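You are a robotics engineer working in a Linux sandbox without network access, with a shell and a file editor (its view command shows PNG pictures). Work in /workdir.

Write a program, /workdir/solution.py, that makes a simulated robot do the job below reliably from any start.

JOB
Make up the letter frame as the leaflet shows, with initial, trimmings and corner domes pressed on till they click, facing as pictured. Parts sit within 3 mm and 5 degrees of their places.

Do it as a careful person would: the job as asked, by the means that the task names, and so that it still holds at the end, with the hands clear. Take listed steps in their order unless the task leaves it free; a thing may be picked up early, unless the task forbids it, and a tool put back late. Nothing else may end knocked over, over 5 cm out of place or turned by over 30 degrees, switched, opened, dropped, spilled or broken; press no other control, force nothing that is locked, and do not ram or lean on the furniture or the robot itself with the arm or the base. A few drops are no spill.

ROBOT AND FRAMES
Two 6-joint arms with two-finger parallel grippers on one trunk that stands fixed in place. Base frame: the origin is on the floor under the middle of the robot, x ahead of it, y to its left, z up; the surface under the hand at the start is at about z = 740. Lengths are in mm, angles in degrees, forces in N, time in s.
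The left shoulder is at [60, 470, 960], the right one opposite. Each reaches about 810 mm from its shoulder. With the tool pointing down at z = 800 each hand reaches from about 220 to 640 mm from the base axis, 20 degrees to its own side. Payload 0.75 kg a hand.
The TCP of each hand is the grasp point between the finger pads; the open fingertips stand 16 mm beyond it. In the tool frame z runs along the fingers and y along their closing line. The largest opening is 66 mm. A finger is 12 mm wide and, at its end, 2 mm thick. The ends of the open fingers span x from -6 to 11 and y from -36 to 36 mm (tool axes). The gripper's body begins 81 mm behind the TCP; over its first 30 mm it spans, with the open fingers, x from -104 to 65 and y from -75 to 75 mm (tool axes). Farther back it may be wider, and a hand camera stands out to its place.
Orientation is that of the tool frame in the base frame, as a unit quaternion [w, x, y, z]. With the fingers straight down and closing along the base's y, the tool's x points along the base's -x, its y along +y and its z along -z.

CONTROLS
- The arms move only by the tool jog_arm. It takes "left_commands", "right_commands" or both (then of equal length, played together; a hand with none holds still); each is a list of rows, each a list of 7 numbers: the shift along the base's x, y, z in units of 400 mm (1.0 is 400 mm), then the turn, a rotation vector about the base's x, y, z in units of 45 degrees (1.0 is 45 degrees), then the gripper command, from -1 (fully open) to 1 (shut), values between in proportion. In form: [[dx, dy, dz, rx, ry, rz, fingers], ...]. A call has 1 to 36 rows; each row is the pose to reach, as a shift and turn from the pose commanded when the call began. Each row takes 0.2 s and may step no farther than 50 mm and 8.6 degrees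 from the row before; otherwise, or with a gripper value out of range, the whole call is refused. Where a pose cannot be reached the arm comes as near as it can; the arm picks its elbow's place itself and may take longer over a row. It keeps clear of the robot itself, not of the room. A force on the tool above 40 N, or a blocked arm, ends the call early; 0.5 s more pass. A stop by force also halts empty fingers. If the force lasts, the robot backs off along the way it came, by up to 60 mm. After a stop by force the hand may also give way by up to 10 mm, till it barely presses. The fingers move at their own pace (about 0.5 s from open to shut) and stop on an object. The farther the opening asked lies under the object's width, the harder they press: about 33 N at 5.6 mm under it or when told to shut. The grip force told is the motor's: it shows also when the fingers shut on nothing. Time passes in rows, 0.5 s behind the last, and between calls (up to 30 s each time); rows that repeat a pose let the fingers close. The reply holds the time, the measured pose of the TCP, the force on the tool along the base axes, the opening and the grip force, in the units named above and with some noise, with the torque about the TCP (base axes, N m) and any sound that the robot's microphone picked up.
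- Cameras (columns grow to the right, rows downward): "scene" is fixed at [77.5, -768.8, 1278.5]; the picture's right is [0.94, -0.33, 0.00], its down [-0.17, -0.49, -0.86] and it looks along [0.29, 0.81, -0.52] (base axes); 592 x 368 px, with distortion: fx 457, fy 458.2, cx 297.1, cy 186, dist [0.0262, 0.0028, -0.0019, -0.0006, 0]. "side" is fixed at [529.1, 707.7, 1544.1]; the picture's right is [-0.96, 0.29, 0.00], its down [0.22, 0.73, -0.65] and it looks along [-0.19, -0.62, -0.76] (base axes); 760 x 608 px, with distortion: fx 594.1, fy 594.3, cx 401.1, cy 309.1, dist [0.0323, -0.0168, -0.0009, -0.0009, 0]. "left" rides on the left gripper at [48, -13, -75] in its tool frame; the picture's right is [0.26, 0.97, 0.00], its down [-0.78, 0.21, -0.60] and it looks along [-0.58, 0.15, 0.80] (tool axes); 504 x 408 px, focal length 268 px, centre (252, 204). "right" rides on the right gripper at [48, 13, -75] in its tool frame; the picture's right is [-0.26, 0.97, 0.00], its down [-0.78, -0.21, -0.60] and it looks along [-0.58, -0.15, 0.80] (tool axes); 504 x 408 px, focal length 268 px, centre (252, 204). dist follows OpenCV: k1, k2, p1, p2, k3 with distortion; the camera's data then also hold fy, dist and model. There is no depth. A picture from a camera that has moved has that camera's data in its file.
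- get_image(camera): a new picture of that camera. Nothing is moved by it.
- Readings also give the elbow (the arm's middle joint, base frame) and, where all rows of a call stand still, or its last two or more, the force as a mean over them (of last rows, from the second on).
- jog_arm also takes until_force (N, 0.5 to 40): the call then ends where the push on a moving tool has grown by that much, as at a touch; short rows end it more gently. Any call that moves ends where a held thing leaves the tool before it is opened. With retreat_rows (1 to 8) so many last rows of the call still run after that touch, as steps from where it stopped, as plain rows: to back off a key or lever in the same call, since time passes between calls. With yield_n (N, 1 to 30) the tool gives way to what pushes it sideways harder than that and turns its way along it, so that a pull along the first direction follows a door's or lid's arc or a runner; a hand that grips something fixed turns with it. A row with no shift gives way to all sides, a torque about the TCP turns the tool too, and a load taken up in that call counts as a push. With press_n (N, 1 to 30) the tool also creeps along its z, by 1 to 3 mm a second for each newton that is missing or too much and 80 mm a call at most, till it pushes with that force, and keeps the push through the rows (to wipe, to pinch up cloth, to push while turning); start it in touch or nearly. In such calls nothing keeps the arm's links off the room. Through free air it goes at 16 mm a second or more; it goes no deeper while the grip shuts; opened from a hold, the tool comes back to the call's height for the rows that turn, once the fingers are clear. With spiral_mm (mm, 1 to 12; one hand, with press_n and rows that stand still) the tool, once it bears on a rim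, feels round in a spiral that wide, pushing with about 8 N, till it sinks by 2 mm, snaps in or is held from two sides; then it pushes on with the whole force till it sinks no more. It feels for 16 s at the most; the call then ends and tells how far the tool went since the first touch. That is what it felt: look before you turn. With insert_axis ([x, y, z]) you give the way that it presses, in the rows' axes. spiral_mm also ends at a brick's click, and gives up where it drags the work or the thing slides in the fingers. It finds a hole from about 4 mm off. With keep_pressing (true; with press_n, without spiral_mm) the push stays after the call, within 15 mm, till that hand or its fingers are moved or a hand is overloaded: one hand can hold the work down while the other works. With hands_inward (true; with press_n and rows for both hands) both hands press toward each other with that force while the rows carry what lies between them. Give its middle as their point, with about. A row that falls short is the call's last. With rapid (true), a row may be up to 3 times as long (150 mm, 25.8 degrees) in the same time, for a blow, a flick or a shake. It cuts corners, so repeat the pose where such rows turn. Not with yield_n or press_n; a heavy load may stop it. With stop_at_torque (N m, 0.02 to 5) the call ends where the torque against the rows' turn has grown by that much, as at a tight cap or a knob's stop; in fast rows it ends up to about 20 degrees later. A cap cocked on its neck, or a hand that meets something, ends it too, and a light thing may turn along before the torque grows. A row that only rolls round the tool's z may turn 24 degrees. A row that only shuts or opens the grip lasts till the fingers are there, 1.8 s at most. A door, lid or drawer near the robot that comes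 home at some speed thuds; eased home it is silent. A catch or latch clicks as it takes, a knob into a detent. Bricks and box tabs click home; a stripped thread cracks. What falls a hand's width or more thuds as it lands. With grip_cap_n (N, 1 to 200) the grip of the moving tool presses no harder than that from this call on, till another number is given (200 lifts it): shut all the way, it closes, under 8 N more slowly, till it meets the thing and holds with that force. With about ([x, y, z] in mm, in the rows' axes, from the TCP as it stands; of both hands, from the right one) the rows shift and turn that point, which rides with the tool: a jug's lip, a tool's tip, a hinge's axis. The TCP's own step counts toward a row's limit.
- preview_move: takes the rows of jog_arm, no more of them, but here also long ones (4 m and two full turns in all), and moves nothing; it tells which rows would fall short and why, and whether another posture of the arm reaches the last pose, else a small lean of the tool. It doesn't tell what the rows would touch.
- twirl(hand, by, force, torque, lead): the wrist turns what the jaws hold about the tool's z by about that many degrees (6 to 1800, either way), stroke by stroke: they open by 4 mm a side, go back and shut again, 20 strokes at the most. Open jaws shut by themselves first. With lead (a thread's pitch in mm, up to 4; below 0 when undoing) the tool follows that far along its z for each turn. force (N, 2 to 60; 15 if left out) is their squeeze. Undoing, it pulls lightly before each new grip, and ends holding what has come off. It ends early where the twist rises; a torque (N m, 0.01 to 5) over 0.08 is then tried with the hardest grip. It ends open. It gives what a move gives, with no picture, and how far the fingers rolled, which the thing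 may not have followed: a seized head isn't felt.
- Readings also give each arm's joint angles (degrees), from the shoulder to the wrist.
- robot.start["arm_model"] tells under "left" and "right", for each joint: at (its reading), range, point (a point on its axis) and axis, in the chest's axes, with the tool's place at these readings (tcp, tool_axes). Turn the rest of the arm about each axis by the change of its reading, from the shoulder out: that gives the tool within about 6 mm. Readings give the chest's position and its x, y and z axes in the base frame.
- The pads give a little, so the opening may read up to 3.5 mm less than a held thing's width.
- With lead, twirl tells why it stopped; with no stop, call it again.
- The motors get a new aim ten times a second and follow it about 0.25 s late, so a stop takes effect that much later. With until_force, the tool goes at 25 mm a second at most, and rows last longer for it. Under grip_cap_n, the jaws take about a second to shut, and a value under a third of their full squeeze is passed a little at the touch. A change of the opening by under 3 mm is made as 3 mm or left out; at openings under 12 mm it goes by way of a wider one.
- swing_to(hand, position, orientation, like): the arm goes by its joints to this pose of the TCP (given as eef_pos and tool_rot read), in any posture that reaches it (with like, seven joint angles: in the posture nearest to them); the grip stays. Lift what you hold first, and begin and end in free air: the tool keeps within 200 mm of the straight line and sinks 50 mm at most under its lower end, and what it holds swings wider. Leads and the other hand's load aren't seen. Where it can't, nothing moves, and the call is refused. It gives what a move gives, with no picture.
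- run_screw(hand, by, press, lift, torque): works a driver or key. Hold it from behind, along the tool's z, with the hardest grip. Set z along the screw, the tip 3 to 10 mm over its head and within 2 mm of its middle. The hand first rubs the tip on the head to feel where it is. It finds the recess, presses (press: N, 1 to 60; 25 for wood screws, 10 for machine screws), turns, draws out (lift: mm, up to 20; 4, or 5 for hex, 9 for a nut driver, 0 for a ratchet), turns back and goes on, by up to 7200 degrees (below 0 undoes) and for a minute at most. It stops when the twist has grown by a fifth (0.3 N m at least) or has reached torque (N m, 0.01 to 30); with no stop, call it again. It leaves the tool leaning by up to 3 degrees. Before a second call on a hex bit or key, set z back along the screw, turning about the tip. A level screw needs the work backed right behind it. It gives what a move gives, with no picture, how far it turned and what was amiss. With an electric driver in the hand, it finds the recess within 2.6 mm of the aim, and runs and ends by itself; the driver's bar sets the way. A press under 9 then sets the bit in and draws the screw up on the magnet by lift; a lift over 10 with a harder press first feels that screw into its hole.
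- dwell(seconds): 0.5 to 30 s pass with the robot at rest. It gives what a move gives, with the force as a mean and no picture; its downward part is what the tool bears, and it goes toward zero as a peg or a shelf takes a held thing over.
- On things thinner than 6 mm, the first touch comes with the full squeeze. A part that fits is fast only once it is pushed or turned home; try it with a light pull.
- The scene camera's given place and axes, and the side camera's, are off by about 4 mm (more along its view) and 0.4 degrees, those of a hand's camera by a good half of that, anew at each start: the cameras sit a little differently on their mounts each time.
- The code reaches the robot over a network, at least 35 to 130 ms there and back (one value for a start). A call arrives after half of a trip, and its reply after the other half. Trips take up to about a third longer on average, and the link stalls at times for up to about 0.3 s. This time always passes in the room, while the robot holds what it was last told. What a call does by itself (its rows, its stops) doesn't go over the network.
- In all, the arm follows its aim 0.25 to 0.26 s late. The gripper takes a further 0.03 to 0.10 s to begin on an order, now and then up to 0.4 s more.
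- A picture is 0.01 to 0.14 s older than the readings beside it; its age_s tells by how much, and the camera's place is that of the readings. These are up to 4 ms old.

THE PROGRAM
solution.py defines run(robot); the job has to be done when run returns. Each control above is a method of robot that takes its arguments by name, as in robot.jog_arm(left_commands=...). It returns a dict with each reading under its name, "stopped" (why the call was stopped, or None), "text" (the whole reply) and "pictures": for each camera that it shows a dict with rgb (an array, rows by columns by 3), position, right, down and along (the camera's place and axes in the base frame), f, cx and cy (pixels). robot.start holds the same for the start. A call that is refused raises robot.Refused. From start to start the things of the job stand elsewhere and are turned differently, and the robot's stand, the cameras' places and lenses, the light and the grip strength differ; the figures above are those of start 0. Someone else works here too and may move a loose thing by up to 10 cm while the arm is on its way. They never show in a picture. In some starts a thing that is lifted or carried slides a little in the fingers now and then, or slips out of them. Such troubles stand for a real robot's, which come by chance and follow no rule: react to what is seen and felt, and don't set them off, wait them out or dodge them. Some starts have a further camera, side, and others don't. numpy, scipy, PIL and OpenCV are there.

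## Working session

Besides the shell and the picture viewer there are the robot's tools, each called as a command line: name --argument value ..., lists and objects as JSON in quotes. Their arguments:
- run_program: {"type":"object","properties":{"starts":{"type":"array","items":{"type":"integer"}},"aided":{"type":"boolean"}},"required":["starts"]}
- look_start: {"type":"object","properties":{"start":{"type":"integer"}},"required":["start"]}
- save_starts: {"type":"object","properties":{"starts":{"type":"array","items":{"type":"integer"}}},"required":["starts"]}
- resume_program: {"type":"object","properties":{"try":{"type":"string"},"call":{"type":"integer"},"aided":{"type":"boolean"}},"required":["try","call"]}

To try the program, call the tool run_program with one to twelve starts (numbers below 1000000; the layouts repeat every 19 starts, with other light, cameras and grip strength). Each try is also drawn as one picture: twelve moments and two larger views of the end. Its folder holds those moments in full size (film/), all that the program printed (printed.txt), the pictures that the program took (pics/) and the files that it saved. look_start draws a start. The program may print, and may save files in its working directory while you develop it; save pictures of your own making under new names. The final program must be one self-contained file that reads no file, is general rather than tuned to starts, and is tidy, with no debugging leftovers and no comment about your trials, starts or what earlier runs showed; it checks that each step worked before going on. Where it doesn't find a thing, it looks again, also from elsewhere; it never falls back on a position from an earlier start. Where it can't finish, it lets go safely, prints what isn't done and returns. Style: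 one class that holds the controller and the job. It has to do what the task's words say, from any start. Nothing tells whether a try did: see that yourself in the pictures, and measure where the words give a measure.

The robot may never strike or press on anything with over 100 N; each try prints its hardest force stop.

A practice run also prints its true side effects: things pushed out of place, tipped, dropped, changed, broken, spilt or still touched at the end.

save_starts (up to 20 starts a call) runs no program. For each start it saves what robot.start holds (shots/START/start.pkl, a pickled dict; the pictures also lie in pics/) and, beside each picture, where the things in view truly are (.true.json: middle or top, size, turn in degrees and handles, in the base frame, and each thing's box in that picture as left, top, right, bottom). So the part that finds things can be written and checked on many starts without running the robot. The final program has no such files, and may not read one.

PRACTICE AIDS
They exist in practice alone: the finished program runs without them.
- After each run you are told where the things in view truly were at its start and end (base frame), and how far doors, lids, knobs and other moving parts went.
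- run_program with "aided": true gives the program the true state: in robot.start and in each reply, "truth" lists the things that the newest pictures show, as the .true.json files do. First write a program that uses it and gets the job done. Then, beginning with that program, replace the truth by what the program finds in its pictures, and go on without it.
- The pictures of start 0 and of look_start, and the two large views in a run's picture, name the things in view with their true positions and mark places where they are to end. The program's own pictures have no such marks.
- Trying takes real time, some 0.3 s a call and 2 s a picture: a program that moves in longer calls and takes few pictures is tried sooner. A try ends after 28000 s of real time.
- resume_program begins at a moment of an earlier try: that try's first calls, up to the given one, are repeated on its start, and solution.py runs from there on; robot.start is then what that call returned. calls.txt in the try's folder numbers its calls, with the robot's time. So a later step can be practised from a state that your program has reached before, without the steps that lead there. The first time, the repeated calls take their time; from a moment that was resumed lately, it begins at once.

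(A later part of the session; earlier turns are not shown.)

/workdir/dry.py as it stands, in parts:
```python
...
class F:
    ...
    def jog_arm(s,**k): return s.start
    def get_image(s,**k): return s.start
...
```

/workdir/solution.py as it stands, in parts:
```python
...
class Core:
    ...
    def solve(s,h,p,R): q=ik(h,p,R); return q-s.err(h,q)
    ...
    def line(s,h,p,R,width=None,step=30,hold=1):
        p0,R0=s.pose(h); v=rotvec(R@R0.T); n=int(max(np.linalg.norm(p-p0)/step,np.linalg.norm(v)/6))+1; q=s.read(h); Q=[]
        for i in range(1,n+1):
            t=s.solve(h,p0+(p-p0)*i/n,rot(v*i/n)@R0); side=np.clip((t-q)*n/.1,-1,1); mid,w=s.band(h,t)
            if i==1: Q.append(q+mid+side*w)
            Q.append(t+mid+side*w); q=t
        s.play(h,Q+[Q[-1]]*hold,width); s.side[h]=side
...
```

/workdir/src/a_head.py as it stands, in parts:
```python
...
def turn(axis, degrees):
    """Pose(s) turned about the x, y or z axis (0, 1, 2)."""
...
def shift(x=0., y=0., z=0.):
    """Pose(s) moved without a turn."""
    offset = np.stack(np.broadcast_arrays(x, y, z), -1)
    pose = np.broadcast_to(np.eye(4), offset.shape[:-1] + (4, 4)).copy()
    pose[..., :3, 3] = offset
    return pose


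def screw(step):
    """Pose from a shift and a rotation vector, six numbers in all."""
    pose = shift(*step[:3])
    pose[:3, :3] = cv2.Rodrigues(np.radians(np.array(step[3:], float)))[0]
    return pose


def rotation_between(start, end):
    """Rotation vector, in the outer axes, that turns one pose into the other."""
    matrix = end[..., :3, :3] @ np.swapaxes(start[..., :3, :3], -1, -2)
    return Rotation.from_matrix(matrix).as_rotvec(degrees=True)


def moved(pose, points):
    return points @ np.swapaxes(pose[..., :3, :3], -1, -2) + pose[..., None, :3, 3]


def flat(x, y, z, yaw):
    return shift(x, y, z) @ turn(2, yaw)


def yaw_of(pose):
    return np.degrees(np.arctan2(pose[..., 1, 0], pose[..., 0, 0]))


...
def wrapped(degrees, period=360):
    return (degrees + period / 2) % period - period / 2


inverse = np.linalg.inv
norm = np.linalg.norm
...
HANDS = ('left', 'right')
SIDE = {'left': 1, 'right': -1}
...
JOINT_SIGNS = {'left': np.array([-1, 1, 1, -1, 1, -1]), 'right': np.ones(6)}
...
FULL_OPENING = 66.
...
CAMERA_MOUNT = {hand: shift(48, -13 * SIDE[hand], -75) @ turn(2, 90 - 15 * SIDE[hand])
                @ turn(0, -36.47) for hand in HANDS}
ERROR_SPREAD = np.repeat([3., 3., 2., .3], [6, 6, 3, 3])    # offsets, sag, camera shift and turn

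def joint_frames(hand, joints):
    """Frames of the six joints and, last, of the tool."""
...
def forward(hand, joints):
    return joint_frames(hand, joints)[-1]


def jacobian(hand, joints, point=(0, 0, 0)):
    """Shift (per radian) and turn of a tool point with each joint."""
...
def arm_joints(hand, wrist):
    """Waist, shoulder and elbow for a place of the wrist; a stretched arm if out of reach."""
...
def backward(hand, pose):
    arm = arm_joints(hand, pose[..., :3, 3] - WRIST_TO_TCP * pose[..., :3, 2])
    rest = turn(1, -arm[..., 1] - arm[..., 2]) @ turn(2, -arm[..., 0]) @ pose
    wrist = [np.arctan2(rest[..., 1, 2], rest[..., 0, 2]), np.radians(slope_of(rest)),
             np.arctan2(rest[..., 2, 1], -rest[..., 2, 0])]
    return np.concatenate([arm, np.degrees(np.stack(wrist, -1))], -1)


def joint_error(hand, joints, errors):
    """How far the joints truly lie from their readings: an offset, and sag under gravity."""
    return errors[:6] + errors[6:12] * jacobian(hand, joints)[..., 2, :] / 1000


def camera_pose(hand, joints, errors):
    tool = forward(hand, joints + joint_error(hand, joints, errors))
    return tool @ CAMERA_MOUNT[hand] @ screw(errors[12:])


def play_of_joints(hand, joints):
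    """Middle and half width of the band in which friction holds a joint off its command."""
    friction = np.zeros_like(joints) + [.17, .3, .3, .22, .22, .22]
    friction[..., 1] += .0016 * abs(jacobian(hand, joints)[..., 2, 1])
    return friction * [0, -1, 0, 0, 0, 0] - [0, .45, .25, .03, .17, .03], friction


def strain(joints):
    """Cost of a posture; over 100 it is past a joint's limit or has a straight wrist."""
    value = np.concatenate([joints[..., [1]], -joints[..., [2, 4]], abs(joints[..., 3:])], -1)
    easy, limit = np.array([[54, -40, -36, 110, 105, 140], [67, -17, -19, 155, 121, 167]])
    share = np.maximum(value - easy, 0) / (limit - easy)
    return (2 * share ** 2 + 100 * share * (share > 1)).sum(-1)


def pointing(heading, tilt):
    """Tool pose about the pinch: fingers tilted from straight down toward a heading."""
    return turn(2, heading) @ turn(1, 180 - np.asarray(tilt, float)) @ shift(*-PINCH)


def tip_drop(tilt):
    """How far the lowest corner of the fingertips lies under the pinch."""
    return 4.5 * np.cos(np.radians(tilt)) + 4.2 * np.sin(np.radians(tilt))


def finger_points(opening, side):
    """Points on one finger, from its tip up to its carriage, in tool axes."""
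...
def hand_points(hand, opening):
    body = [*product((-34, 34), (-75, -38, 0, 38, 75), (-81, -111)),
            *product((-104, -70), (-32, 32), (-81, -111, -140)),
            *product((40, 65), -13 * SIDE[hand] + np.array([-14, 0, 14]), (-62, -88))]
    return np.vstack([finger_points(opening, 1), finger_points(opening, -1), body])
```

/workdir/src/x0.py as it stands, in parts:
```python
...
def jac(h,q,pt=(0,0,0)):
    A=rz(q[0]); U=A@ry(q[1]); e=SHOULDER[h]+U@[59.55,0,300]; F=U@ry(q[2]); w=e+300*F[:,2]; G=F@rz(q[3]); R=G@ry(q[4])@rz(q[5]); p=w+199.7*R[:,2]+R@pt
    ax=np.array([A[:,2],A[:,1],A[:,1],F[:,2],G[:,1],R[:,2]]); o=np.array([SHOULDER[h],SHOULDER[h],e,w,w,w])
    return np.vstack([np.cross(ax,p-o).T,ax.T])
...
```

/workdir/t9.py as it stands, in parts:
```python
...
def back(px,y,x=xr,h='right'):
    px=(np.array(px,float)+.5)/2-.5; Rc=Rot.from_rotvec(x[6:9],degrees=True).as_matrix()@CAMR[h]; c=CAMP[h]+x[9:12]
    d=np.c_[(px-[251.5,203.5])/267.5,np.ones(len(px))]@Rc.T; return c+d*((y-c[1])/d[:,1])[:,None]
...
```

```bash
cd /workdir; cat > src/b_kit.py <<'E'

# ---------------------------------------------------------------- the kit
# Board axes: u to the right and v away from the robot, from the middle of its top face.

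BOARD_SIZE, BOARD_TOP = (230, 180), 748.
PEGS = np.array([(-62, 40, 4), (-52, -4, 4), (-67, -43, 4), (-30, -47, 4), (0, -47, 4), (30, -47, 4),
                 (59, -50, 4), (74, -19, 4), (50, 8, 4), (67, 43, 4), (-15, 40, 5.9), (-15, -4, 5.9)])
CARRY_HEIGHT = 44    # over the board; clears everything that lies on the table

E
cat > src/c_vision.py <<'E'

# ---------------------------------------------------------------- pictures

def make_view(picture, pose=None, opening=None, hand=None):
    """A picture with its camera; for a hand camera, also where the fingers hide the scene."""
    if pose is None:
        pose = shift(*picture['position'])
        pose[:3, :3] = np.array([picture[axis] for axis in ('right', 'down', 'along')]).T
    image = cv2.GaussianBlur(picture['rgb'].astype(np.float32), (0, 0), .6)
    view = Record(image=image, pose=pose, focal=picture['f'], hand=hand,
                  centre=np.array([picture['cx'], picture['cy']]) - .5,
                  clear=np.zeros(image.shape[:2], np.uint8))
    view.clear[2:-2, 2:-2] = 1
    if hand:
        mounted = Record(**{**vars(view), 'pose': CAMERA_MOUNT[hand]})
        for side in (1, -1):
            points = finger_points(opening, side)
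            for piece in (points[:-12], points[-18:]):
                hull = cv2.convexHull(np.int32(project(mounted, piece).round()))
                cv2.fillConvexPoly(view.clear, hull, 0)
                cv2.polylines(view.clear, [hull], True, 0, 7)
    return view


def project(view, points):
    local = (points - view.pose[..., None, :3, 3]) @ view.pose[..., :3, :3]
    depth = local[..., 2:]
    return np.where(depth > 5, local[..., :2] / np.maximum(depth, 5) * view.focal + view.centre, -1e4)


def on_plane(view, pixels, height):
    rays = np.c_[(pixels - view.centre) / view.focal, np.ones(len(pixels))] @ view.pose[:3, :3].T
    return view.pose[:3, 3] + rays * (height - view.pose[2, 3]) / np.minimum(rays[:, 2:], -1e-3)


def sample(image, pixels):
    pixels = np.float32(pixels)
    values = cv2.remap(image, pixels[None] if pixels.ndim == 2 else pixels, None, cv2.INTER_LINEAR)
    return values[0] if pixels.ndim == 2 else values


def overhead(view, corner, cells, pitch):
    """The picture laid on a level plane, rows along x and columns along y, and what shows of it."""
    grid = np.moveaxis(np.mgrid[:cells[0], :cells[1], :1][..., 0], 0, -1) * pitch + corner
    pixels = project(view, grid)
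    return sample(view.image, pixels), sample(view.clear, pixels) > 0


def greenness(image):
    """Hardly changed by shade, or by warm or cool light."""
    return np.log(image + 4) @ [-1, 2, -1]


def board_in(view):
    """Pose of the green patch that is most like the board in size, and how far off that size is."""
    corner, pitch = np.array([200, -450, BOARD_TOP]), 3.
    image, shown = overhead(view, corner, (200, 300), pitch)
    green = cv2.morphologyEx(np.uint8((greenness(image) > .4) & shown), cv2.MORPH_OPEN, np.ones((3, 3)))
    best = (np.inf, None)
    for outline in cv2.findContours(green, cv2.RETR_EXTERNAL, cv2.CHAIN_APPROX_NONE)[0]:
        middle, size, angle = cv2.minAreaRect(outline[:, 0, ::-1].astype(np.float32))
        misfit = abs(np.sort(size)[::-1] * pitch / BOARD_SIZE - 1).sum()
        misfit += abs(cv2.contourArea(outline) * pitch ** 2 / np.prod(BOARD_SIZE) - 1)
        if misfit < best[0]:
            x, y = corner[:2] + np.array(middle) * pitch
            best = (misfit, flat(x, y, BOARD_TOP, wrapped(angle, 90) - 90))
    return best


def peg_spots(view):
    """Middles of the small wooden spots that lie wholly on green."""
    red = np.log((view.image[..., 0] + 4) / (view.image[..., 1] + 4))
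    around = (cv2.medianBlur(np.uint8(np.clip(128 + 200 * red, 0, 255)), 31) - 128.) / 200
    green = greenness(view.image) > .35
    count, labels, boxes, _ = cv2.connectedComponentsWithStats(np.uint8(red - around > .17))
    spots = []
    for label, (x, y, width, height, area) in enumerate(boxes):
        box = np.s_[y - 3:y + height + 3, x - 3:x + width + 3]
        if not (10 < area < 500 and area > .4 * width * height and min(x, y) >= 3
                and view.clear[box].all()):
            continue
        spot = np.uint8(labels[box] == label)
        near, inner, outer = (cv2.dilate(spot, np.ones((size, size))) for size in (3, 5, 7))
        ring = outer > inner
        low, high = np.median(red[box][ring]), np.percentile(red[box][spot > 0], 70)
        if green[box][ring].mean() > .95 and red[box][ring].max() < low + .6 * (high - low):
            weight = np.clip(((red[box] - low) / (high - low) - .2) / .6, 0, 1) * near
            spots.append((np.mgrid[box] * weight).sum((1, 2))[::-1] / weight.sum())
    return np.array(spots).reshape(-1, 2)


def match_pegs(view, board, doubt):
    """Pairs the spots with the pegs by their pattern; gives peg numbers and pixels."""
    pixels = peg_spots(view)
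    seen = on_plane(view, pixels, board[2, 3] + 4)[:, :2] @ [1, 1j]
    known = moved(board, PEGS)[:, :2] @ [1, 1j]
    pairs = np.argwhere(abs(seen[:, None] - known) < doubt)
    best, numbers, good = 0, np.zeros(len(seen), int), np.zeros(len(seen), bool)
    for (i, a), (j, b) in product(pairs, pairs):
        scale = (known[a] - known[b]) / (seen[i] - seen[j]) if i < j else 0
        if abs(scale - 1) < .3:
            gaps = abs((known[a] + scale * (seen - seen[i]))[:, None] - known)
            score = np.maximum(0, 1 - gaps.min(1) / 8).sum()
            if score > best:
                best, numbers, good = score, gaps.argmin(1), gaps.min(1) < 8
    return numbers[good], pixels[good]

E
cat > src/d_motion.py <<'E'

class FrameMaker:
    """Drives both arms, keeps track of the parts and does the job."""

    def __init__(self, robot):
        self.robot = robot
        self.now = robot.start
        self.errors = {hand: np.zeros(18) for hand in HANDS}
        self.aim = {hand: self.readings(hand) for hand in HANDS}
        self.drag = {hand: np.zeros(6) for hand in HANDS}
        self.opening = {hand: FULL_OPENING for hand in HANDS}
        self.white = {hand: np.ones(3) for hand in HANDS}
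        self.board = flat(500, 0, BOARD_TOP, -90)
        self.right_limit = -np.inf
        self.sightings = []
        self.parts = []
        self.held = None
        self.clicks = 0

    # ------------------------------------------------------------ moving the arms

    def readings(self, hand):
        """The joint angles, sharpened with the reading of the tool's pose."""
        joints = np.array(self.now[f'{hand}_joint angles'])[[0, 1, 3, 4, 5, 6]] * JOINT_SIGNS[hand]
        read = shift(*self.now[f'{hand}_eef_pos'])
        read[:3, :3] = Rotation.from_quat(np.roll(self.now[f'{hand}_tool_rot'], -1)).as_matrix()
        pose, rates = forward(hand, joints), jacobian(hand, joints)
        rows = np.vstack([np.radians(rates[:3]) / .07, rates[3:] / .08, np.eye(6) / .05])
        gaps = np.r_[(read - pose)[:3, 3] / .07, rotation_between(pose, read) / .08, np.zeros(6)]
        return joints + np.linalg.lstsq(rows, gaps, rcond=None)[0]

    def tool(self, hand, joints=None):
        """Where the tool truly is at these readings, or now."""
        joints = self.readings(hand) if joints is None else joints
        return forward(hand, joints + joint_error(hand, joints, self.errors[hand]))

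    def joints_for(self, hand, pose):
        """The readings at which the tool truly has this pose."""
        joints = backward(hand, pose)
        return joints - joint_error(hand, joints, self.errors[hand])

    def note(self, reply):
        self.now = reply
        heard = ' '.join(line for line in reply['text'].splitlines() if line.startswith('heard'))
        self.clicks += 'snap' in heard or 'click' in heard

    def swing(self, hand, joints):
        """Sets the command outright; rows can only move it from where it stands."""
        pose = forward(hand, joints)
        quaternion = np.roll(Rotation.from_matrix(pose[:3, :3]).as_quat(), 1)
        like = np.insert(joints * JOINT_SIGNS[hand], 2, 0)
        self.note(self.robot.swing_to(hand=hand, position=pose[:3, 3].tolist(),
                                      orientation=quaternion.tolist(), like=like.tolist()))
        self.aim[hand] = np.array(joints, float)

    def play(self, hand, path, opening=None, **options):
        """Commands the joints along a path; raises if the robot stops on the way."""
        if opening is not None:
            self.opening[hand] = float(np.clip(opening, 0, FULL_OPENING))
        steps, last = [], self.aim[hand]
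        for joints in path:
            before, after = forward(hand, last), forward(hand, joints)
            count = int(max(norm((after - before)[:3, 3]) / 40, norm(rotation_between(before, after)) / 7,
                            abs(joints - last).max() / 7)) + 1
            steps.extend(np.linspace(last, joints, count + 1)[1:])
            last = joints
        for first in range(0, len(steps), 36):
            chunk = np.array(steps[first:first + 36])
            origin, poses = forward(hand, self.aim[hand]), forward(hand, chunk)
            rows = np.c_[(poses - origin)[:, :3, 3] / 400, rotation_between(origin, poses) / 45,
                         np.full(len(chunk), 1 - 2 * self.opening[hand] / FULL_OPENING)]
            self.note(self.robot.jog_arm(**{f'{hand}_commands': rows.tolist()}, **options))
            self.aim[hand] = chunk[-1]
            if self.now['stopped']:
                self.aim[hand] = self.readings(hand)
                raise InterruptedError(f"the {hand} arm was stopped: {self.now['stopped']}")

    def set_fingers(self, hand, opening, **options):
        self.play(hand, [self.aim[hand]] * 6, opening, **options)

    def floor_for_travel(self, points):
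        """Least height for a travelling hand: over the table, the robot's stand and the next kit."""
        stand = np.clip(2 * (215 - points[..., 0]), 0, 65)
        neighbour = np.clip(2 * (self.right_limit + 25 - points[..., 1]), 0, 50)
        return self.board[2, 3] + CARRY_HEIGHT + np.maximum(stand, neighbour)

    def past_leaflet(self, points):
        """How far points lie beyond a plane in front of the leaflet, which leans back."""
        return points[..., 0] - self.board[0, 3] - 115 - .47 * (points[..., 2] - self.board[2, 3] + 8)

    def travel(self, hand, pose, opening=None):
        """Goes by the joints to a pose in free air, lifted and drawn back wherever it must be."""
        start, end = self.readings(hand), self.joints_for(hand, pose)
        path = np.linspace(start, end, int(abs(end - start).max() / 3.5) + 2)
        points = hand_points(hand, FULL_OPENING)
        if self.held and self.held.hand == hand:
            points = np.vstack([points, moved(self.held.pose, self.held.part.kind.corners)])
        for _ in range(3):
            world = moved(self.tool(hand, path), points)
            detour = np.c_[-np.maximum(self.past_leaflet(world).max(1), 0), np.zeros(len(path)),
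                           np.maximum((self.floor_for_travel(world) - world[..., 2]).max(1), 0)]
            path[:, :3] = arm_joints(hand, joint_frames(hand, path)[4][:, :3, 3] + detour)
        path = np.vstack([path, end, end])
        self.play(hand, path + play_of_joints(hand, path)[0], opening)
        middle, width = play_of_joints(hand, end)
        if (abs(self.readings(hand) - end) > width + 1).any():
            self.swing(hand, end + middle)

    def glide(self, hand, pose, step=15, opening=None):
        """Goes straight to a pose nearby, leading each joint by its friction."""
        start, joints = self.tool(hand), self.readings(hand)
        offset, rotation = (pose - start)[:3, 3], rotation_between(start, pose)
        count = int(max(norm(offset) / step, norm(rotation) / 5)) + 1
        path = []
        for share in np.arange(1, count + 1) / count:
            between = screw(np.r_[0, 0, 0, rotation * share]) @ start
            between[:3, 3] = start[:3, 3] + offset * share
            target = self.joints_for(hand, between)
            self.drag[hand] = np.clip((target - joints) * count / .1, -1, 1)
            middle, width = play_of_joints(hand, target)
            lead = middle + self.drag[hand] * width
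            path += [target + lead] if path else [joints + lead, target + lead]
            joints = target
        self.play(hand, path + path[-1:], opening)

    def rise(self, hand, height, step=8):
        self.glide(hand, shift(z=height) @ self.tool(hand), step)

    def nudge(self, hand, step):
        """Turns joints by a small step, first taking up the friction of those that reverse."""
        drag, width = np.sign(step), play_of_joints(hand, self.aim[hand])[1]
        self.play(hand, [self.aim[hand] + step + (drag - self.drag[hand]) * width] * 2)
        self.drag[hand] = drag

    def settle(self, hand, point, goal, tolerance, headroom=0):
        """Brings a tool point to a goal or, with headroom, on to the shoulder's arc above it."""
        for _ in range(12):
            rates = np.radians(jacobian(hand, self.readings(hand), point)[:3, :3])
            level = rates - np.outer(rates[:, 1], rates[2] / rates[2, 1])
            gap = goal - moved(self.tool(hand), point[None])[0]
            aside = norm(gap - rates[:, 1] * gap[2] / rates[2, 1])
            if aside < tolerance and (headroom or abs(gap[2]) < .7):
                break
            step = np.clip(np.linalg.solve(rates, gap), -2, 2)
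            step[norm(level * step, axis=0) < .6 * tolerance] = 0
            climb = gap[2] - rates[2, 2] * step[2]
            if headroom:
                climb = climb + headroom + 1.5 if -climb < headroom else 0
            step[1] = climb / rates[2, 1] if abs(climb) > .5 else 0
            self.nudge(hand, np.r_[.85 * step, 0, 0, 0])
        return aside

    def park(self, hand):
        self.travel(hand, shift(290, 400 * SIDE[hand], 900) @ pointing(-10 * SIDE[hand], 0))

    def look(self, hand):
        picture = self.robot.get_image(camera=hand)['pictures'][hand]
        pose = camera_pose(hand, self.readings(hand), self.errors[hand])
        return make_view(picture, pose, self.now[f'{hand}_gripper_width'], hand)

    # ------------------------------------------------------------ calibration

    def find_board(self):
        """Finds the board roughly, with a fixed camera or else from above with a hand."""
        found = []
        for camera in self.robot.start['pictures']:
            if camera not in HANDS:
                found.append(board_in(make_view(self.robot.get_image(camera=camera)['pictures'][camera])))
        for hand, x in product(HANDS, (440, 360, 500)):
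            if found and min(misfit for misfit, _ in found) < .3:
                break
            self.travel(hand, shift(x, 100 * SIDE[hand], 950) @ pointing(-45 * SIDE[hand], 0))
            found.append(board_in(self.look(hand)))
            self.park(hand)
        misfit, board = min(found, key=lambda pair: pair[0])
        if misfit > 1:
            raise RuntimeError('the board was not found')
        self.board = board

    def calibration_poses(self, hand, view):
        """Poses that show many pegs, each as unlike those before it as can be; the highest first."""
        x, y, z, heading, tilt = np.array(list(product(
            range(-150, 31, 45), range(-60, 151, 42), (55, 100), range(-180, 180, 20), (0, 20, 40)))).T
        middle = self.board[:3, 3]
        poses = shift(middle[0] + x, middle[1] + y * SIDE[hand], middle[2] + z) @ pointing(heading, tilt)
        joints = backward(hand, poses)
        world = moved(poses, hand_points(hand, FULL_OPENING))
        free = (self.past_leaflet(world).max(1) < -20) & (world[..., 2] > self.floor_for_travel(world)).all(1)
        cameras = Record(**{**vars(view), 'pose': poses @ CAMERA_MOUNT[hand]})
        pegs = moved(self.board, PEGS)
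        rays = cameras.pose[:, None, :3, 3] - pegs
        shown = sample(cv2.erode(view.clear, np.ones((15, 15))), project(cameras, pegs)) > 0
        shown = (shown & (rays[..., 2] > .42 * norm(rays, axis=-1))).sum(1)
        usable = free & (strain(joints) < 2) & (shown >= 7)
        poses, joints = poses[usable], joints[usable] * [2, 2, 1, .7, 1, .7]
        chosen = np.argmax((shown + z / 20 - tilt / 10)[usable])
        distance = np.full(len(poses), np.inf)
        while distance[chosen] > 0:
            yield poses[chosen]
            distance = np.minimum(distance, norm(joints - joints[chosen], axis=1))
            chosen = distance.argmax()

    def calibrate(self, hand):
        """Learns an arm's joint errors and its camera's mount from pictures of the pegs."""
        good, greys = 0, []
        for tries, pose in enumerate(self.calibration_poses(hand, self.look(hand))):
            if good >= 10 or tries >= 24:
                break
            self.travel(hand, pose)
            view = self.look(hand)
            numbers, pixels = match_pegs(view, self.board, 60 if good < 3 else 25)
            if len(set(numbers)) >= (5 if good else 7):
                self.sightings.append(Record(hand=hand, joints=self.readings(hand), numbers=numbers,
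                                             pixels=pixels, focal=view.focal, centre=view.centre))
                good += self.adjust_calibration()
        if good < 6:
            raise RuntimeError(f'the {hand} camera does not make out the pegs')
        self.park(hand)

    def adjust_calibration(self):
        """Fits both arms and the board to all sightings; drops the newest if it doesn't agree."""
        x, y, z = self.board[:3, 3]
        start = np.r_[self.errors['left'], self.errors['right'], x, y, z, yaw_of(self.board)]

        def misses(values):
            pegs, result = moved(flat(*values[36:]), PEGS), {}
            for hand, errors in zip(HANDS, values[:36].reshape(2, 18)):
                own = [index for index, seen in enumerate(self.sightings) if seen.hand == hand]
                joints = np.array([self.sightings[index].joints for index in own]).reshape(-1, 6)
                for index, pose in zip(own, camera_pose(hand, joints, errors)):
                    seen = self.sightings[index]
                    result[index] = project(Record(pose=pose, **vars(seen)), pegs[seen.numbers]) - seen.pixels
            return [result[index].ravel() for index in sorted(result)]

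        def residuals(values):
            priors = np.r_[values[:36] / np.tile(ERROR_SPREAD, 2), (values[38] - BOARD_TOP) / 1.]
            return np.r_[np.concatenate(misses(values)) / .3, priors]

        values = least_squares(residuals, start, max_nfev=8).x
        values = least_squares(residuals, values, loss='soft_l1', max_nfev=25).x
        if np.percentile(abs(misses(values)[-1]), 70) > 1:
            self.sightings.pop()
            return False
        self.errors = dict(zip(HANDS, values[:36].reshape(2, 18)))
        self.board = flat(*values[36:])
        return True

    def prepare(self):
        for hand in HANDS:
            pose = shift(290, 400 * SIDE[hand], 940) @ pointing(-10 * SIDE[hand], 0)
            self.swing(hand, backward(hand, pose))
        self.find_board()
        for hand in HANDS:
            self.calibrate(hand)

E
cat > src/dev.py <<'E'

# ---- development wrapper
import pickle, time, traceback
np.set_printoptions(precision=2,suppress=True,linewidth=220)
class Tap:
    def __init__(s,robot): s.r=robot; s.start=robot.start; s.Refused=robot.Refused; s.n=0; s.last=None
    def __getattr__(s,k):
        def f(**kw):
            s.n+=1; r=getattr(s.r,k)(**kw); s.last=r
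            if k!='get_image':
                for ln in r['text'].split('\n'):
                    if not ln.startswith(('left','right','chest','time_s','stops so','stopped in')): print('   >>',s.n,ln[:200])
            return r
        return f
class Dev(FrameMaker):
    def __init__(s,robot): s.log=[]; s.tag=''; s.truth=None; super().__init__(Tap(robot))
    def look(s,hand):
        v=super().look(hand); r=s.robot.last; s.truth=r.get('truth'); v.n=s.robot.n
        s.log.append(dict(n=s.robot.n,tag=s.tag,hand=hand,q=s.readings(hand),err=s.errors[hand].copy(),board=s.board.copy(),w=s.now[hand+'_gripper_width'],truth=s.truth,white=s.white[hand].copy(),
                          held=s.held and (s.held.part.kind.name,s.held.pose.copy()),parts=[(p.kind.name,None if p.pose is None else p.pose.copy(),p.done) for p in s.parts]))
        return v
    def adjust_calibration(s):
        n=len(s.sightings[-1].numbers); ok=super().adjust_calibration()
        if not ok: print('calibration view dropped',s.robot.n,n)
        return ok
    def report(s):
        for h in HANDS:
            M=[project(Record(pose=camera_pose(h,x.joints,s.errors[h]),**vars(x)),moved(s.board,PEGS)[x.numbers])-x.pixels for x in s.sightings if x.hand==h]
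            print(h,[len(m) for m in M],'rms',np.array([np.sqrt((m**2).mean()) for m in M]),'\n ',s.errors[h])
        print('board',s.board[:3,3],round(yaw_of(s.board),2),'calls',s.robot.n,'cpu',round(time.process_time()))
    def save(s): pickle.dump(dict(log=s.log,errors=s.errors,board=s.board,sight=s.sightings,start=s.robot.start.get('truth')),open('log.pkl','wb'))
E
cat > src/e10.py <<'E'
def run(robot):
    b=Dev(robot)
    try:
        b.tag='cal'; b.prepare(); b.report()
        rng=np.random.default_rng(int(abs(b.board[0,3]*1000)))
        T={}
        def add():
            for t in b.truth or []: T[(t['name'],round(t['centre'][0]/10),round(t['centre'][1]/10))]=t
        b.truth=robot.start['truth']; add(); cx,cy=b.board[:2,3]
        for h,x,y in(('left',-110,330),('left',-20,330),('left',-170,120),('left',-200,-40),('right',-210,-60),('right',-150,-290),('right',-50,-290)):
            b.tag='survey'; b.travel(h,shift(max(cx+x,260),cy+y,900)@pointing(-15*SIDE[h],0)); b.look(h); add()
            if (h,y)==('left',-40): b.park(h)
        D=[t for t in T.values() if t['name']=='corner dome']; yaw=D[0]['yaw']; c=np.mean([t['centre'] for t in D],0)
        tray=flat(c[0],c[1],744,yaw)@inverse(flat(332.5,-254,744,-97)); print(len(D),c,yaw)
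        b.right_limit=min(t['centre'][1] for t in T.values())-60
        P=dict(large0=(411,-234),large1=(284,-277),small0=(358,-169),small1=(456,-356),medium=(337,-342),medium2=(337,-342),sprig=(480,-188),sprig2=(480,-188),fly=(462,-298),fly2=(462,-298),white=(417,-177),blue=(291,-219),yellow=(343,-284))
        for name,p in P.items():
            p=moved(tray,np.array([[*p,744.]]))[0]; k=0; a0=rng.uniform(0,360)
            n=2 if name in('white','blue','yellow') else 4
            for i in range(n):
                for tr in range(40):
                    hd=wrapped(a0+360/n*i+rng.normal()*(10+3*tr)); t=rng.choice([0,0,10,20,30,40]); back=rng.uniform(-12,5)
                    pose=shift(*p)@shift(z=30+tip_drop(t))@turn(2,hd)@shift(x=back-t*.3)@pointing(0,t); W=moved(pose,hand_points('right',66))
                    if strain(backward('right',pose))<3 and b.past_leaflet(W).max()<25 and (W[:,2]>b.floor_for_travel(W)-22).all(): break
                else: continue
                b.tag=name; b.travel('right',pose,66); b.look('right')
        b.park('right')
    except Exception: traceback.print_exc()
    finally: b.save()
E
cat > mk.sh <<'E'
#!/bin/bash
# mk.sh [experiment]: builds solution.py
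cd /workdir/src
if [ -z "$1" ]; then cat a_head.py b_kit.py c_vision.py d_motion.py e_job.py z_run.py > ../solution.py
else cat a_head.py b_kit.py c_vision.py d_motion.py $(ls e_job.py 2>/dev/null) dev.py $1 > ../solution.py; fi
cat a_head.py b_kit.py c_vision.py d_motion.py $(ls e_job.py 2>/dev/null) > ../lib.py
E
chmod +x mk.sh; ./mk.sh e10.py; cat > t14.py <<'E'
from lib import *
import pickle,time
B=pickle.load(open('boards.pkl','rb'))
for s in range(19):
    d=pickle.load(open(f'shots/{s}/start.pkl','rb')); o=[]
    for c in('scene','side'):
        m,b=board_in(make_view(d['pictures'][c])); o.append((round(float(m),2),np.round(b[:2,3]-B[s][:2]).tolist(),round(yaw_of(b))) if b is not None else None)
    f=FrameMaker(Record(start=d)); f.board=flat(*B[s][:2],748,-90); t=time.time()
    n=[len(list(f.calibration_poses(h,make_view(d['pictures'][h],None,66,h)))) for h in HANDS]
    print(s,o,n,round(time.time()-t,1))
v=make_view(d['pictures']['left'],None,66,'left'); im=v.image.copy(); im[v.clear==0]+=(0,50,0); 
v=make_view(d['pictures']['right'],None,66,'right'); im2=v.image.copy(); im2[v.clear==0]+=(0,50,0); cv2.imwrite('v/a.png',np.hstack([im,im2])[...,::-1])
E
python t14.py
```

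```text
0 [(0.05, [2.0, 0.0], -90), (0.02, [0.0, -10.0], -90)] [833, 420] 0.1
1 [(0.05, [2.0, 0.0], -90), (0.85, [-17.0, -10.0], -88)] [743, 323] 0.1
2 [(0.1, [1.0, -6.0], -90), (1.5, [8.0, 87.0], -90)] [591, 257] 0.1
3 [(0.07, [2.0, 4.0], -90), (0.04, [1.0, 2.0], -90)] [828, 432] 0.1
4 [(0.04, [-4.0, -1.0], -90), (1.52, [36.0, -20.0], -90)] [518, 235] 0.1
5 [(0.03, [-5.0, -3.0], -90), (0.04, [1.0, 2.0], -90)] [211, 656] 0.1
6 [(0.08, [2.0, -1.0], -90), (1.21, [-16.0, -22.0], -90)] [772, 510] 0.1
7 [(0.13, [1.0, -2.0], -90), (1.93, [54.0, -53.0], -90)] [746, 310] 0.1
8 [(0.07, [2.0, -1.0], -90), (1.98, [-48.0, 65.0], -90)] [568, 465] 0.1
9 [(0.06, [8.0, -5.0], -90), (0.06, [-2.0, 1.0], -90)] [749, 333] 0.1
10 [(0.08, [1.0, 0.0], -90), (0.06, [-4.0, 3.0], -90)] [749, 352] 0.1
11 [(0.04, [2.0, 0.0], -90), (0.53, [-7.0, -10.0], -90)] [294, 245] 0.0
12 [(0.05, [0.0, -2.0], -90), (0.04, [0.0, -2.0], -90)] [536, 784] 0.1
13 [(0.08, [2.0, 2.0], -90), (1.07, [-14.0, -48.0], -90)] [584, 734] 0.1
14 [(0.88, [7.0, 20.0], -90), (0.05, [1.0, 1.0], -90)] [405, 360] 0.1
15 [(0.08, [-1.0, -0.0], -90), (0.15, [-4.0, 10.0], -90)] [407, 347] 0.0
16 [(0.21, [-1.0, -0.0], -90), (0.6, [5.0, 25.0], -90)] [329, 474] 0.1
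17 [(0.04, [-10.0, -0.0], -90), (0.02, [1.0, -2.0], -90)] [819, 214] 0.1
18 [(0.04, [-0.0, 0.0], -90), (0.05, [-8.0, -4.0], -90)] [413, 147] 0.0[ WARN:0@2.207] global loadsave.cpp:1063 imwrite_ Unsupported depth image for selected encoder is fallbacked to CV_8U.
```

View /workdir/v/a.png

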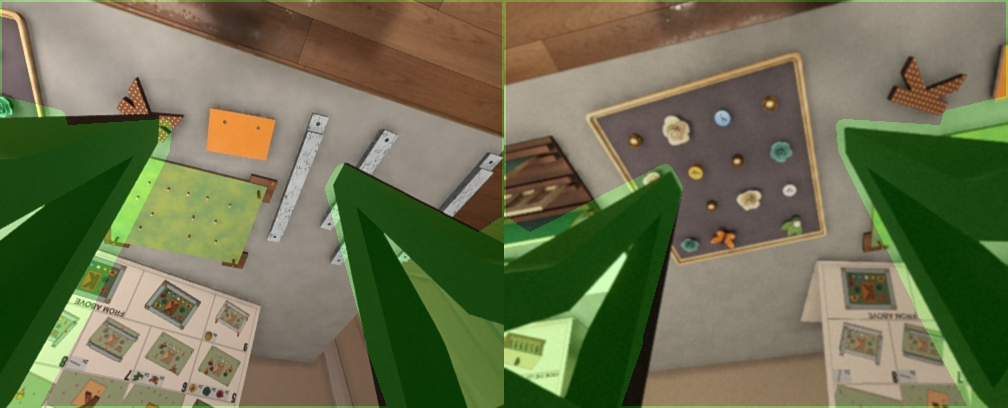

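```bash
cd /workdir; python - <<'E'
import re
p='src/c_vision.py'; s=open(p).read()
s=s.replace("def make_view(picture, pose=None, opening=None, hand=None):","def make_view(picture, pose=None, mount=None, opening=None):")
s=s.replace("focal=picture['f'], hand=hand,","focal=picture['f'],")
s=s.replace("    if hand:\n        mounted = Record(**{**vars(view), 'pose': CAMERA_MOUNT[hand]})","    if mount is not None:\n        mounted = Record(**{**vars(view), 'pose': mount})")
open(p,'w').write(s)
p='src/d_motion.py'; s=open(p).read()
s=s.replace("        return make_view(picture, pose, self.now[f'{hand}_gripper_width'], hand)","        mount = CAMERA_MOUNT[hand] @ screw(self.errors[hand][12:])\n        return make_view(picture, pose, mount, self.now[f'{hand}_gripper_width'])")
open(p,'w').write(s)
E
./mk.sh e10.py
```

```text
(no output)
```

run_program --starts '[104]' --aided true

```text
start 104: the program ran to its end; ended at 749 s after 213 calls; force stops 0; side effects: none; picture: runs/013_start104/film.png
truly, at the start (base frame, mm): long moulding middle [411.0, 249.0, 746.0], turned 1.0 degrees; short moulding middle [473.0, 297.0, 746.0], turned -2.0 degrees; long moulding middle [425.0, 364.0, 746.0], turned -1.0 degrees; short moulding middle [381.0, 422.0, 746.0], turned -170.0 degrees; mount card middle [320.0, 88.0, 752.0], turned -6.0 degrees; dotted initial middle [291.0, -14.0, 746.0], turned 11.0 degrees; corner dome middle [339.0, -147.0, 751.0], turned -101.0 degrees; corner dome middle [306.0, -318.0, 751.0], turned -101.0 degrees; corner dome middle [387.0, -215.0, 751.0], turned -101.0 degrees; corner dome middle [435.0, -283.0, 751.0], turned -101.0 degrees; large rose middle [446.0, -226.0, 755.0], turned -101.0 degrees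; large rose middle [317.0, -261.0, 755.0], turned -31.0 degrees; small rose middle [398.0, -158.0, 753.0], turned -71.0 degrees; small rose middle [483.0, -351.0, 753.0], turned 39.0 degrees; medium rose middle [365.0, -329.0, 754.0], turned -91.0 degrees; leaf sprig middle [522.0, -188.0, 753.0], turned -51.0 degrees
truly, at the end (base frame, mm): long moulding middle [411.0, 249.0, 746.0], turned 1.0 degrees; short moulding middle [473.0, 297.0, 746.0], turned -2.0 degrees; long moulding middle [425.0, 364.0, 746.0], turned -1.0 degrees; short moulding middle [381.0, 422.0, 746.0], turned -170.0 degrees; mount card middle [320.0, 88.0, 752.0], turned -6.0 degrees; dotted initial middle [291.0, -14.0, 746.0], turned 11.0 degrees; corner dome middle [339.0, -147.0, 751.0], turned -101.0 degrees; corner dome middle [306.0, -318.0, 751.0], turned -101.0 degrees; corner dome middle [387.0, -215.0, 751.0], turned -101.0 degrees; corner dome middle [435.0, -283.0, 751.0], turned -101.0 degrees; large rose middle [502.0, -240.0, 755.0], turned -101.0 degrees; large rose middle [317.0, -261.0, 755.0], turned -31.0 degrees; small rose middle [398.0, -158.0, 753.0], turned -71.0 degrees; small rose middle [483.0, -351.0, 753.0], turned 39.0 degrees; medium rose middle [365.0, -329.0, 754.0], turned -91.0 degrees; leaf sprig middle [522.0, -188.0, 753.0], turned -51.0 degrees
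left [9, 12, 5, 7, 6, 11, 5, 7, 5, 5] rms [0.36 0.28 0.23 0.42 0.26 0.33 0.34 0.29 0.23 0.27] 
  [-1.59  0.23  0.01  3.56 -1.2   3.59 -0.    0.26 -0.32 -0.93  0.2   0.    0.77 -2.09  7.62 -0.02 -0.13 -0.08]
right [8, 7, 7, 10, 8, 10, 6, 7, 8, 8] rms [0.27 0.47 0.26 0.23 0.28 0.22 0.42 0.24 0.34 0.44] 
  [ 0.18  0.82 -1.33 -1.36  1.3  -0.46  0.    1.33 -3.14 -1.25  1.15 -0.   -0.03 -0.49  0.36  0.09  0.29  0.17]
board [487.66  68.32 747.18] -90.38 calls 69 cpu 10
4 [ 366.75 -240.75  751.  ] -101.0
```

```bash
cd /workdir; cat > t15.py <<'E'
from lib import *
import pickle,sys
np.set_printoptions(precision=2,suppress=True,linewidth=220)
def load(r):
    exec('',{}); return pickle.load(open(f'runs/{r}/log.pkl','rb'))
def fit(S,extra,verbose=True):
    x0=np.r_[np.zeros(36),D['board'][:3,3],-90,np.zeros(2*12)]
    sig=np.r_[.02*('f' in extra)+1e-9,.03*('k' in extra)+1e-9,[3*('c' in extra)+1e-9]*2,[.5*('b' in extra)+1e-9]*6,[1e-9]*2]
    def res(x):
        r=[]
        for i,h in enumerate(HANDS):
            e=x[18*i:18*i+18]; y=x[40+12*i:52+12*i]*sig
            for s in S:
                if s.hand!=h: continue
                g=jacobian(h,s.joints)[2]
                T=forward(h,s.joints+joint_error(h,s.joints,e)+y[4:10]*np.tanh(g/15))@CAMERA_MOUNT[h]@screw(e[12:])
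                n=project(Record(pose=T,focal=1,centre=0),moved(flat(*x[36:40]),PEGS)[s.numbers])
                r.append((n*(1+y[1]*(n**2).sum(1)[:,None])*s.focal*(1+y[0])+s.centre+y[2:4]-s.pixels).ravel())
        return np.r_[np.concatenate(r)/.3,x[:36]/np.tile(ERROR_SPREAD,2),(x[38]-748)/3,x[40:]]
    r=least_squares(res,x0,loss='soft_l1'); x=r.x; C=np.sqrt(np.diag(np.linalg.inv(r.jac.T@r.jac)))
    print(extra,'cost',round(r.cost,1),'rms',round(np.sqrt(np.mean(r.fun[:-61]**2))*.3,3),'board',x[36:40],C[36:40])
    if verbose:
      for i in(0,1): print('   ',x[18*i:18*i+18],'|',(x[40+12*i:52+12*i]*sig*np.r_[100,100,np.ones(10)])[:10])
    return x,C
if __name__=='__main__':
  for r in sys.argv[1:]:
    D=load(r)
    for ex in('','f','k','c','b','fkcb'): x,C=fit(D['sight'],ex)
    print(C[:18])
E
python t15.py 013_start104
```

```text
 cost 121.0 rms 0.316 board [487.68  68.34 746.59 -90.38] [0.29 0.31 1.05 0.04]
    [-1.59  0.29 -0.04  3.55 -1.22  3.59  0.    0.31 -0.49 -1.2   0.08 -0.    0.78 -2.32  7.84 -0.03 -0.13 -0.08] | [0. 0. 0. 0. 0. 0. 0. 0. 0. 0.]
    [ 0.18  0.92 -1.4  -1.36  1.28 -0.46 -0.    1.42 -3.32 -1.41  1.12 -0.   -0.04 -0.66  0.5   0.07  0.29  0.17] | [0. 0. 0. 0. 0. 0. 0. 0. 0. 0.]
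f cost 120.8 rms 0.315 board [487.65  68.34 746.71 -90.38] [0.29 0.31 1.08 0.04]
    [-1.59  0.28 -0.03  3.56 -1.21  3.59  0.    0.3  -0.46 -1.13  0.14  0.    0.78 -2.24  7.92 -0.03 -0.13 -0.08] | [-0.09 -0.    0.    0.    0.    0.    0.    0.    0.    0.  ]
    [ 0.18  0.92 -1.4  -1.36  1.29 -0.46  0.    1.41 -3.28 -1.33  1.18  0.   -0.06 -0.59  0.52  0.07  0.3   0.18] | [-0.08  0.    0.    0.    0.    0.    0.    0.    0.    0.  ]
k cost 120.5 rms 0.315 board [487.67  68.34 746.49 -90.38] [0.29 0.31 1.06 0.04]
    [-1.59  0.3  -0.05  3.55 -1.22  3.6   0.    0.32 -0.52 -1.25  0.05  0.    0.78 -2.37  7.89 -0.04 -0.13 -0.08] | [-0.   -0.01  0.    0.    0.    0.    0.    0.    0.    0.  ]
    [ 0.18  0.95 -1.43 -1.36  1.28 -0.46  0.    1.44 -3.38 -1.47  1.14 -0.   -0.05 -0.71  0.62  0.06  0.3   0.18] | [ 0.   -0.11  0.    0.    0.    0.    0.    0.    0.    0.  ]
c cost 114.3 rms 0.303 board [487.42  68.15 746.66 -90.35] [0.29 0.31 1.07 0.04]
    [-1.63  0.24 -0.    3.57 -1.24  3.45 -0.    0.31 -0.52 -1.31 -0.01  0.    1.32 -2.06  7.79 -0.28 -0.01 -0.01] | [ 0.   -0.    1.5   1.58 -0.   -0.   -0.    0.    0.   -0.  ]
    [ 0.19  0.84 -1.25 -1.37  1.3  -0.47  0.    1.27 -2.91 -1.26  1.04 -0.   -0.02 -0.32 -0.01 -0.11  0.29  0.17] | [ 0.    0.   -0.05  1.06  0.    0.    0.    0.    0.    0.  ]
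b cost 106.4 rms 0.287 board [487.52  68.47 744.26 -90.32] [0.3  0.31 1.17 0.04]
    [ -1.61   0.15   0.49   3.59  -1.38   3.46  -0.    -0.15   0.95  -0.96 -10.43  -0.     0.95  -2.1    8.34   0.12  -0.16  -0.1 ] | [ 0.   -0.    0.   -0.   -0.   -0.   -0.01 -0.02  0.5  -0.  ]
    [ 0.2   1.11 -1.47 -1.35  1.2  -0.46  0.    1.59 -3.67 -1.37  0.89  0.   -0.22 -1.28  1.2   0.05  0.31  0.19] | [-0.   -0.   -0.   -0.    0.   -0.03  0.04 -0.07 -0.02  0.  ]
fkcb cost 98.8 rms 0.275 board [487.28  68.3  743.84 -90.31] [0.3  0.32 1.34 0.04]
    [ -1.65   0.19   0.48   3.6   -1.4    3.33  -0.    -0.05   0.79  -1.22 -10.42   0.     1.38  -1.97   7.47  -0.15  -0.03  -0.02] | [ 0.45  0.17  1.4   1.7  -0.   -0.01 -0.01 -0.03  0.48  0.  ]
    [ 0.21  1.18 -1.42 -1.36  1.22 -0.44 -0.    1.57 -3.43 -1.19  0.92  0.   -0.37 -1.01  1.22 -0.09  0.28  0.18] | [-0.14 -0.18 -0.42  0.73  0.   -0.03  0.04 -0.09 -0.03  0.  ]
[0.04 0.53 0.53 0.03 0.06 0.31 3.   0.23 0.73 0.86 2.18 3.   0.41 0.83 1.1  0.2  0.2  0.25]
```

```bash
cd /workdir; python - <<'E'
p='src/a_head.py'; s=open(p).read()
s=s.replace("ERROR_SPREAD = np.repeat([3., 3., 2., .3], [6, 6, 3, 3])","ERROR_SPREAD = np.repeat([3., 3., 2.2, 5., .3], [6, 6, 2, 1, 3])")
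open(p,'w').write(s)
p='src/d_motion.py'; s=open(p).read()
s=s.replace("(values[38] - BOARD_TOP) / 1.]","(values[38] - BOARD_TOP) / .5]")
open(p,'w').write(s)
E
./mk.sh e10.py
```

```text
(no output)
```

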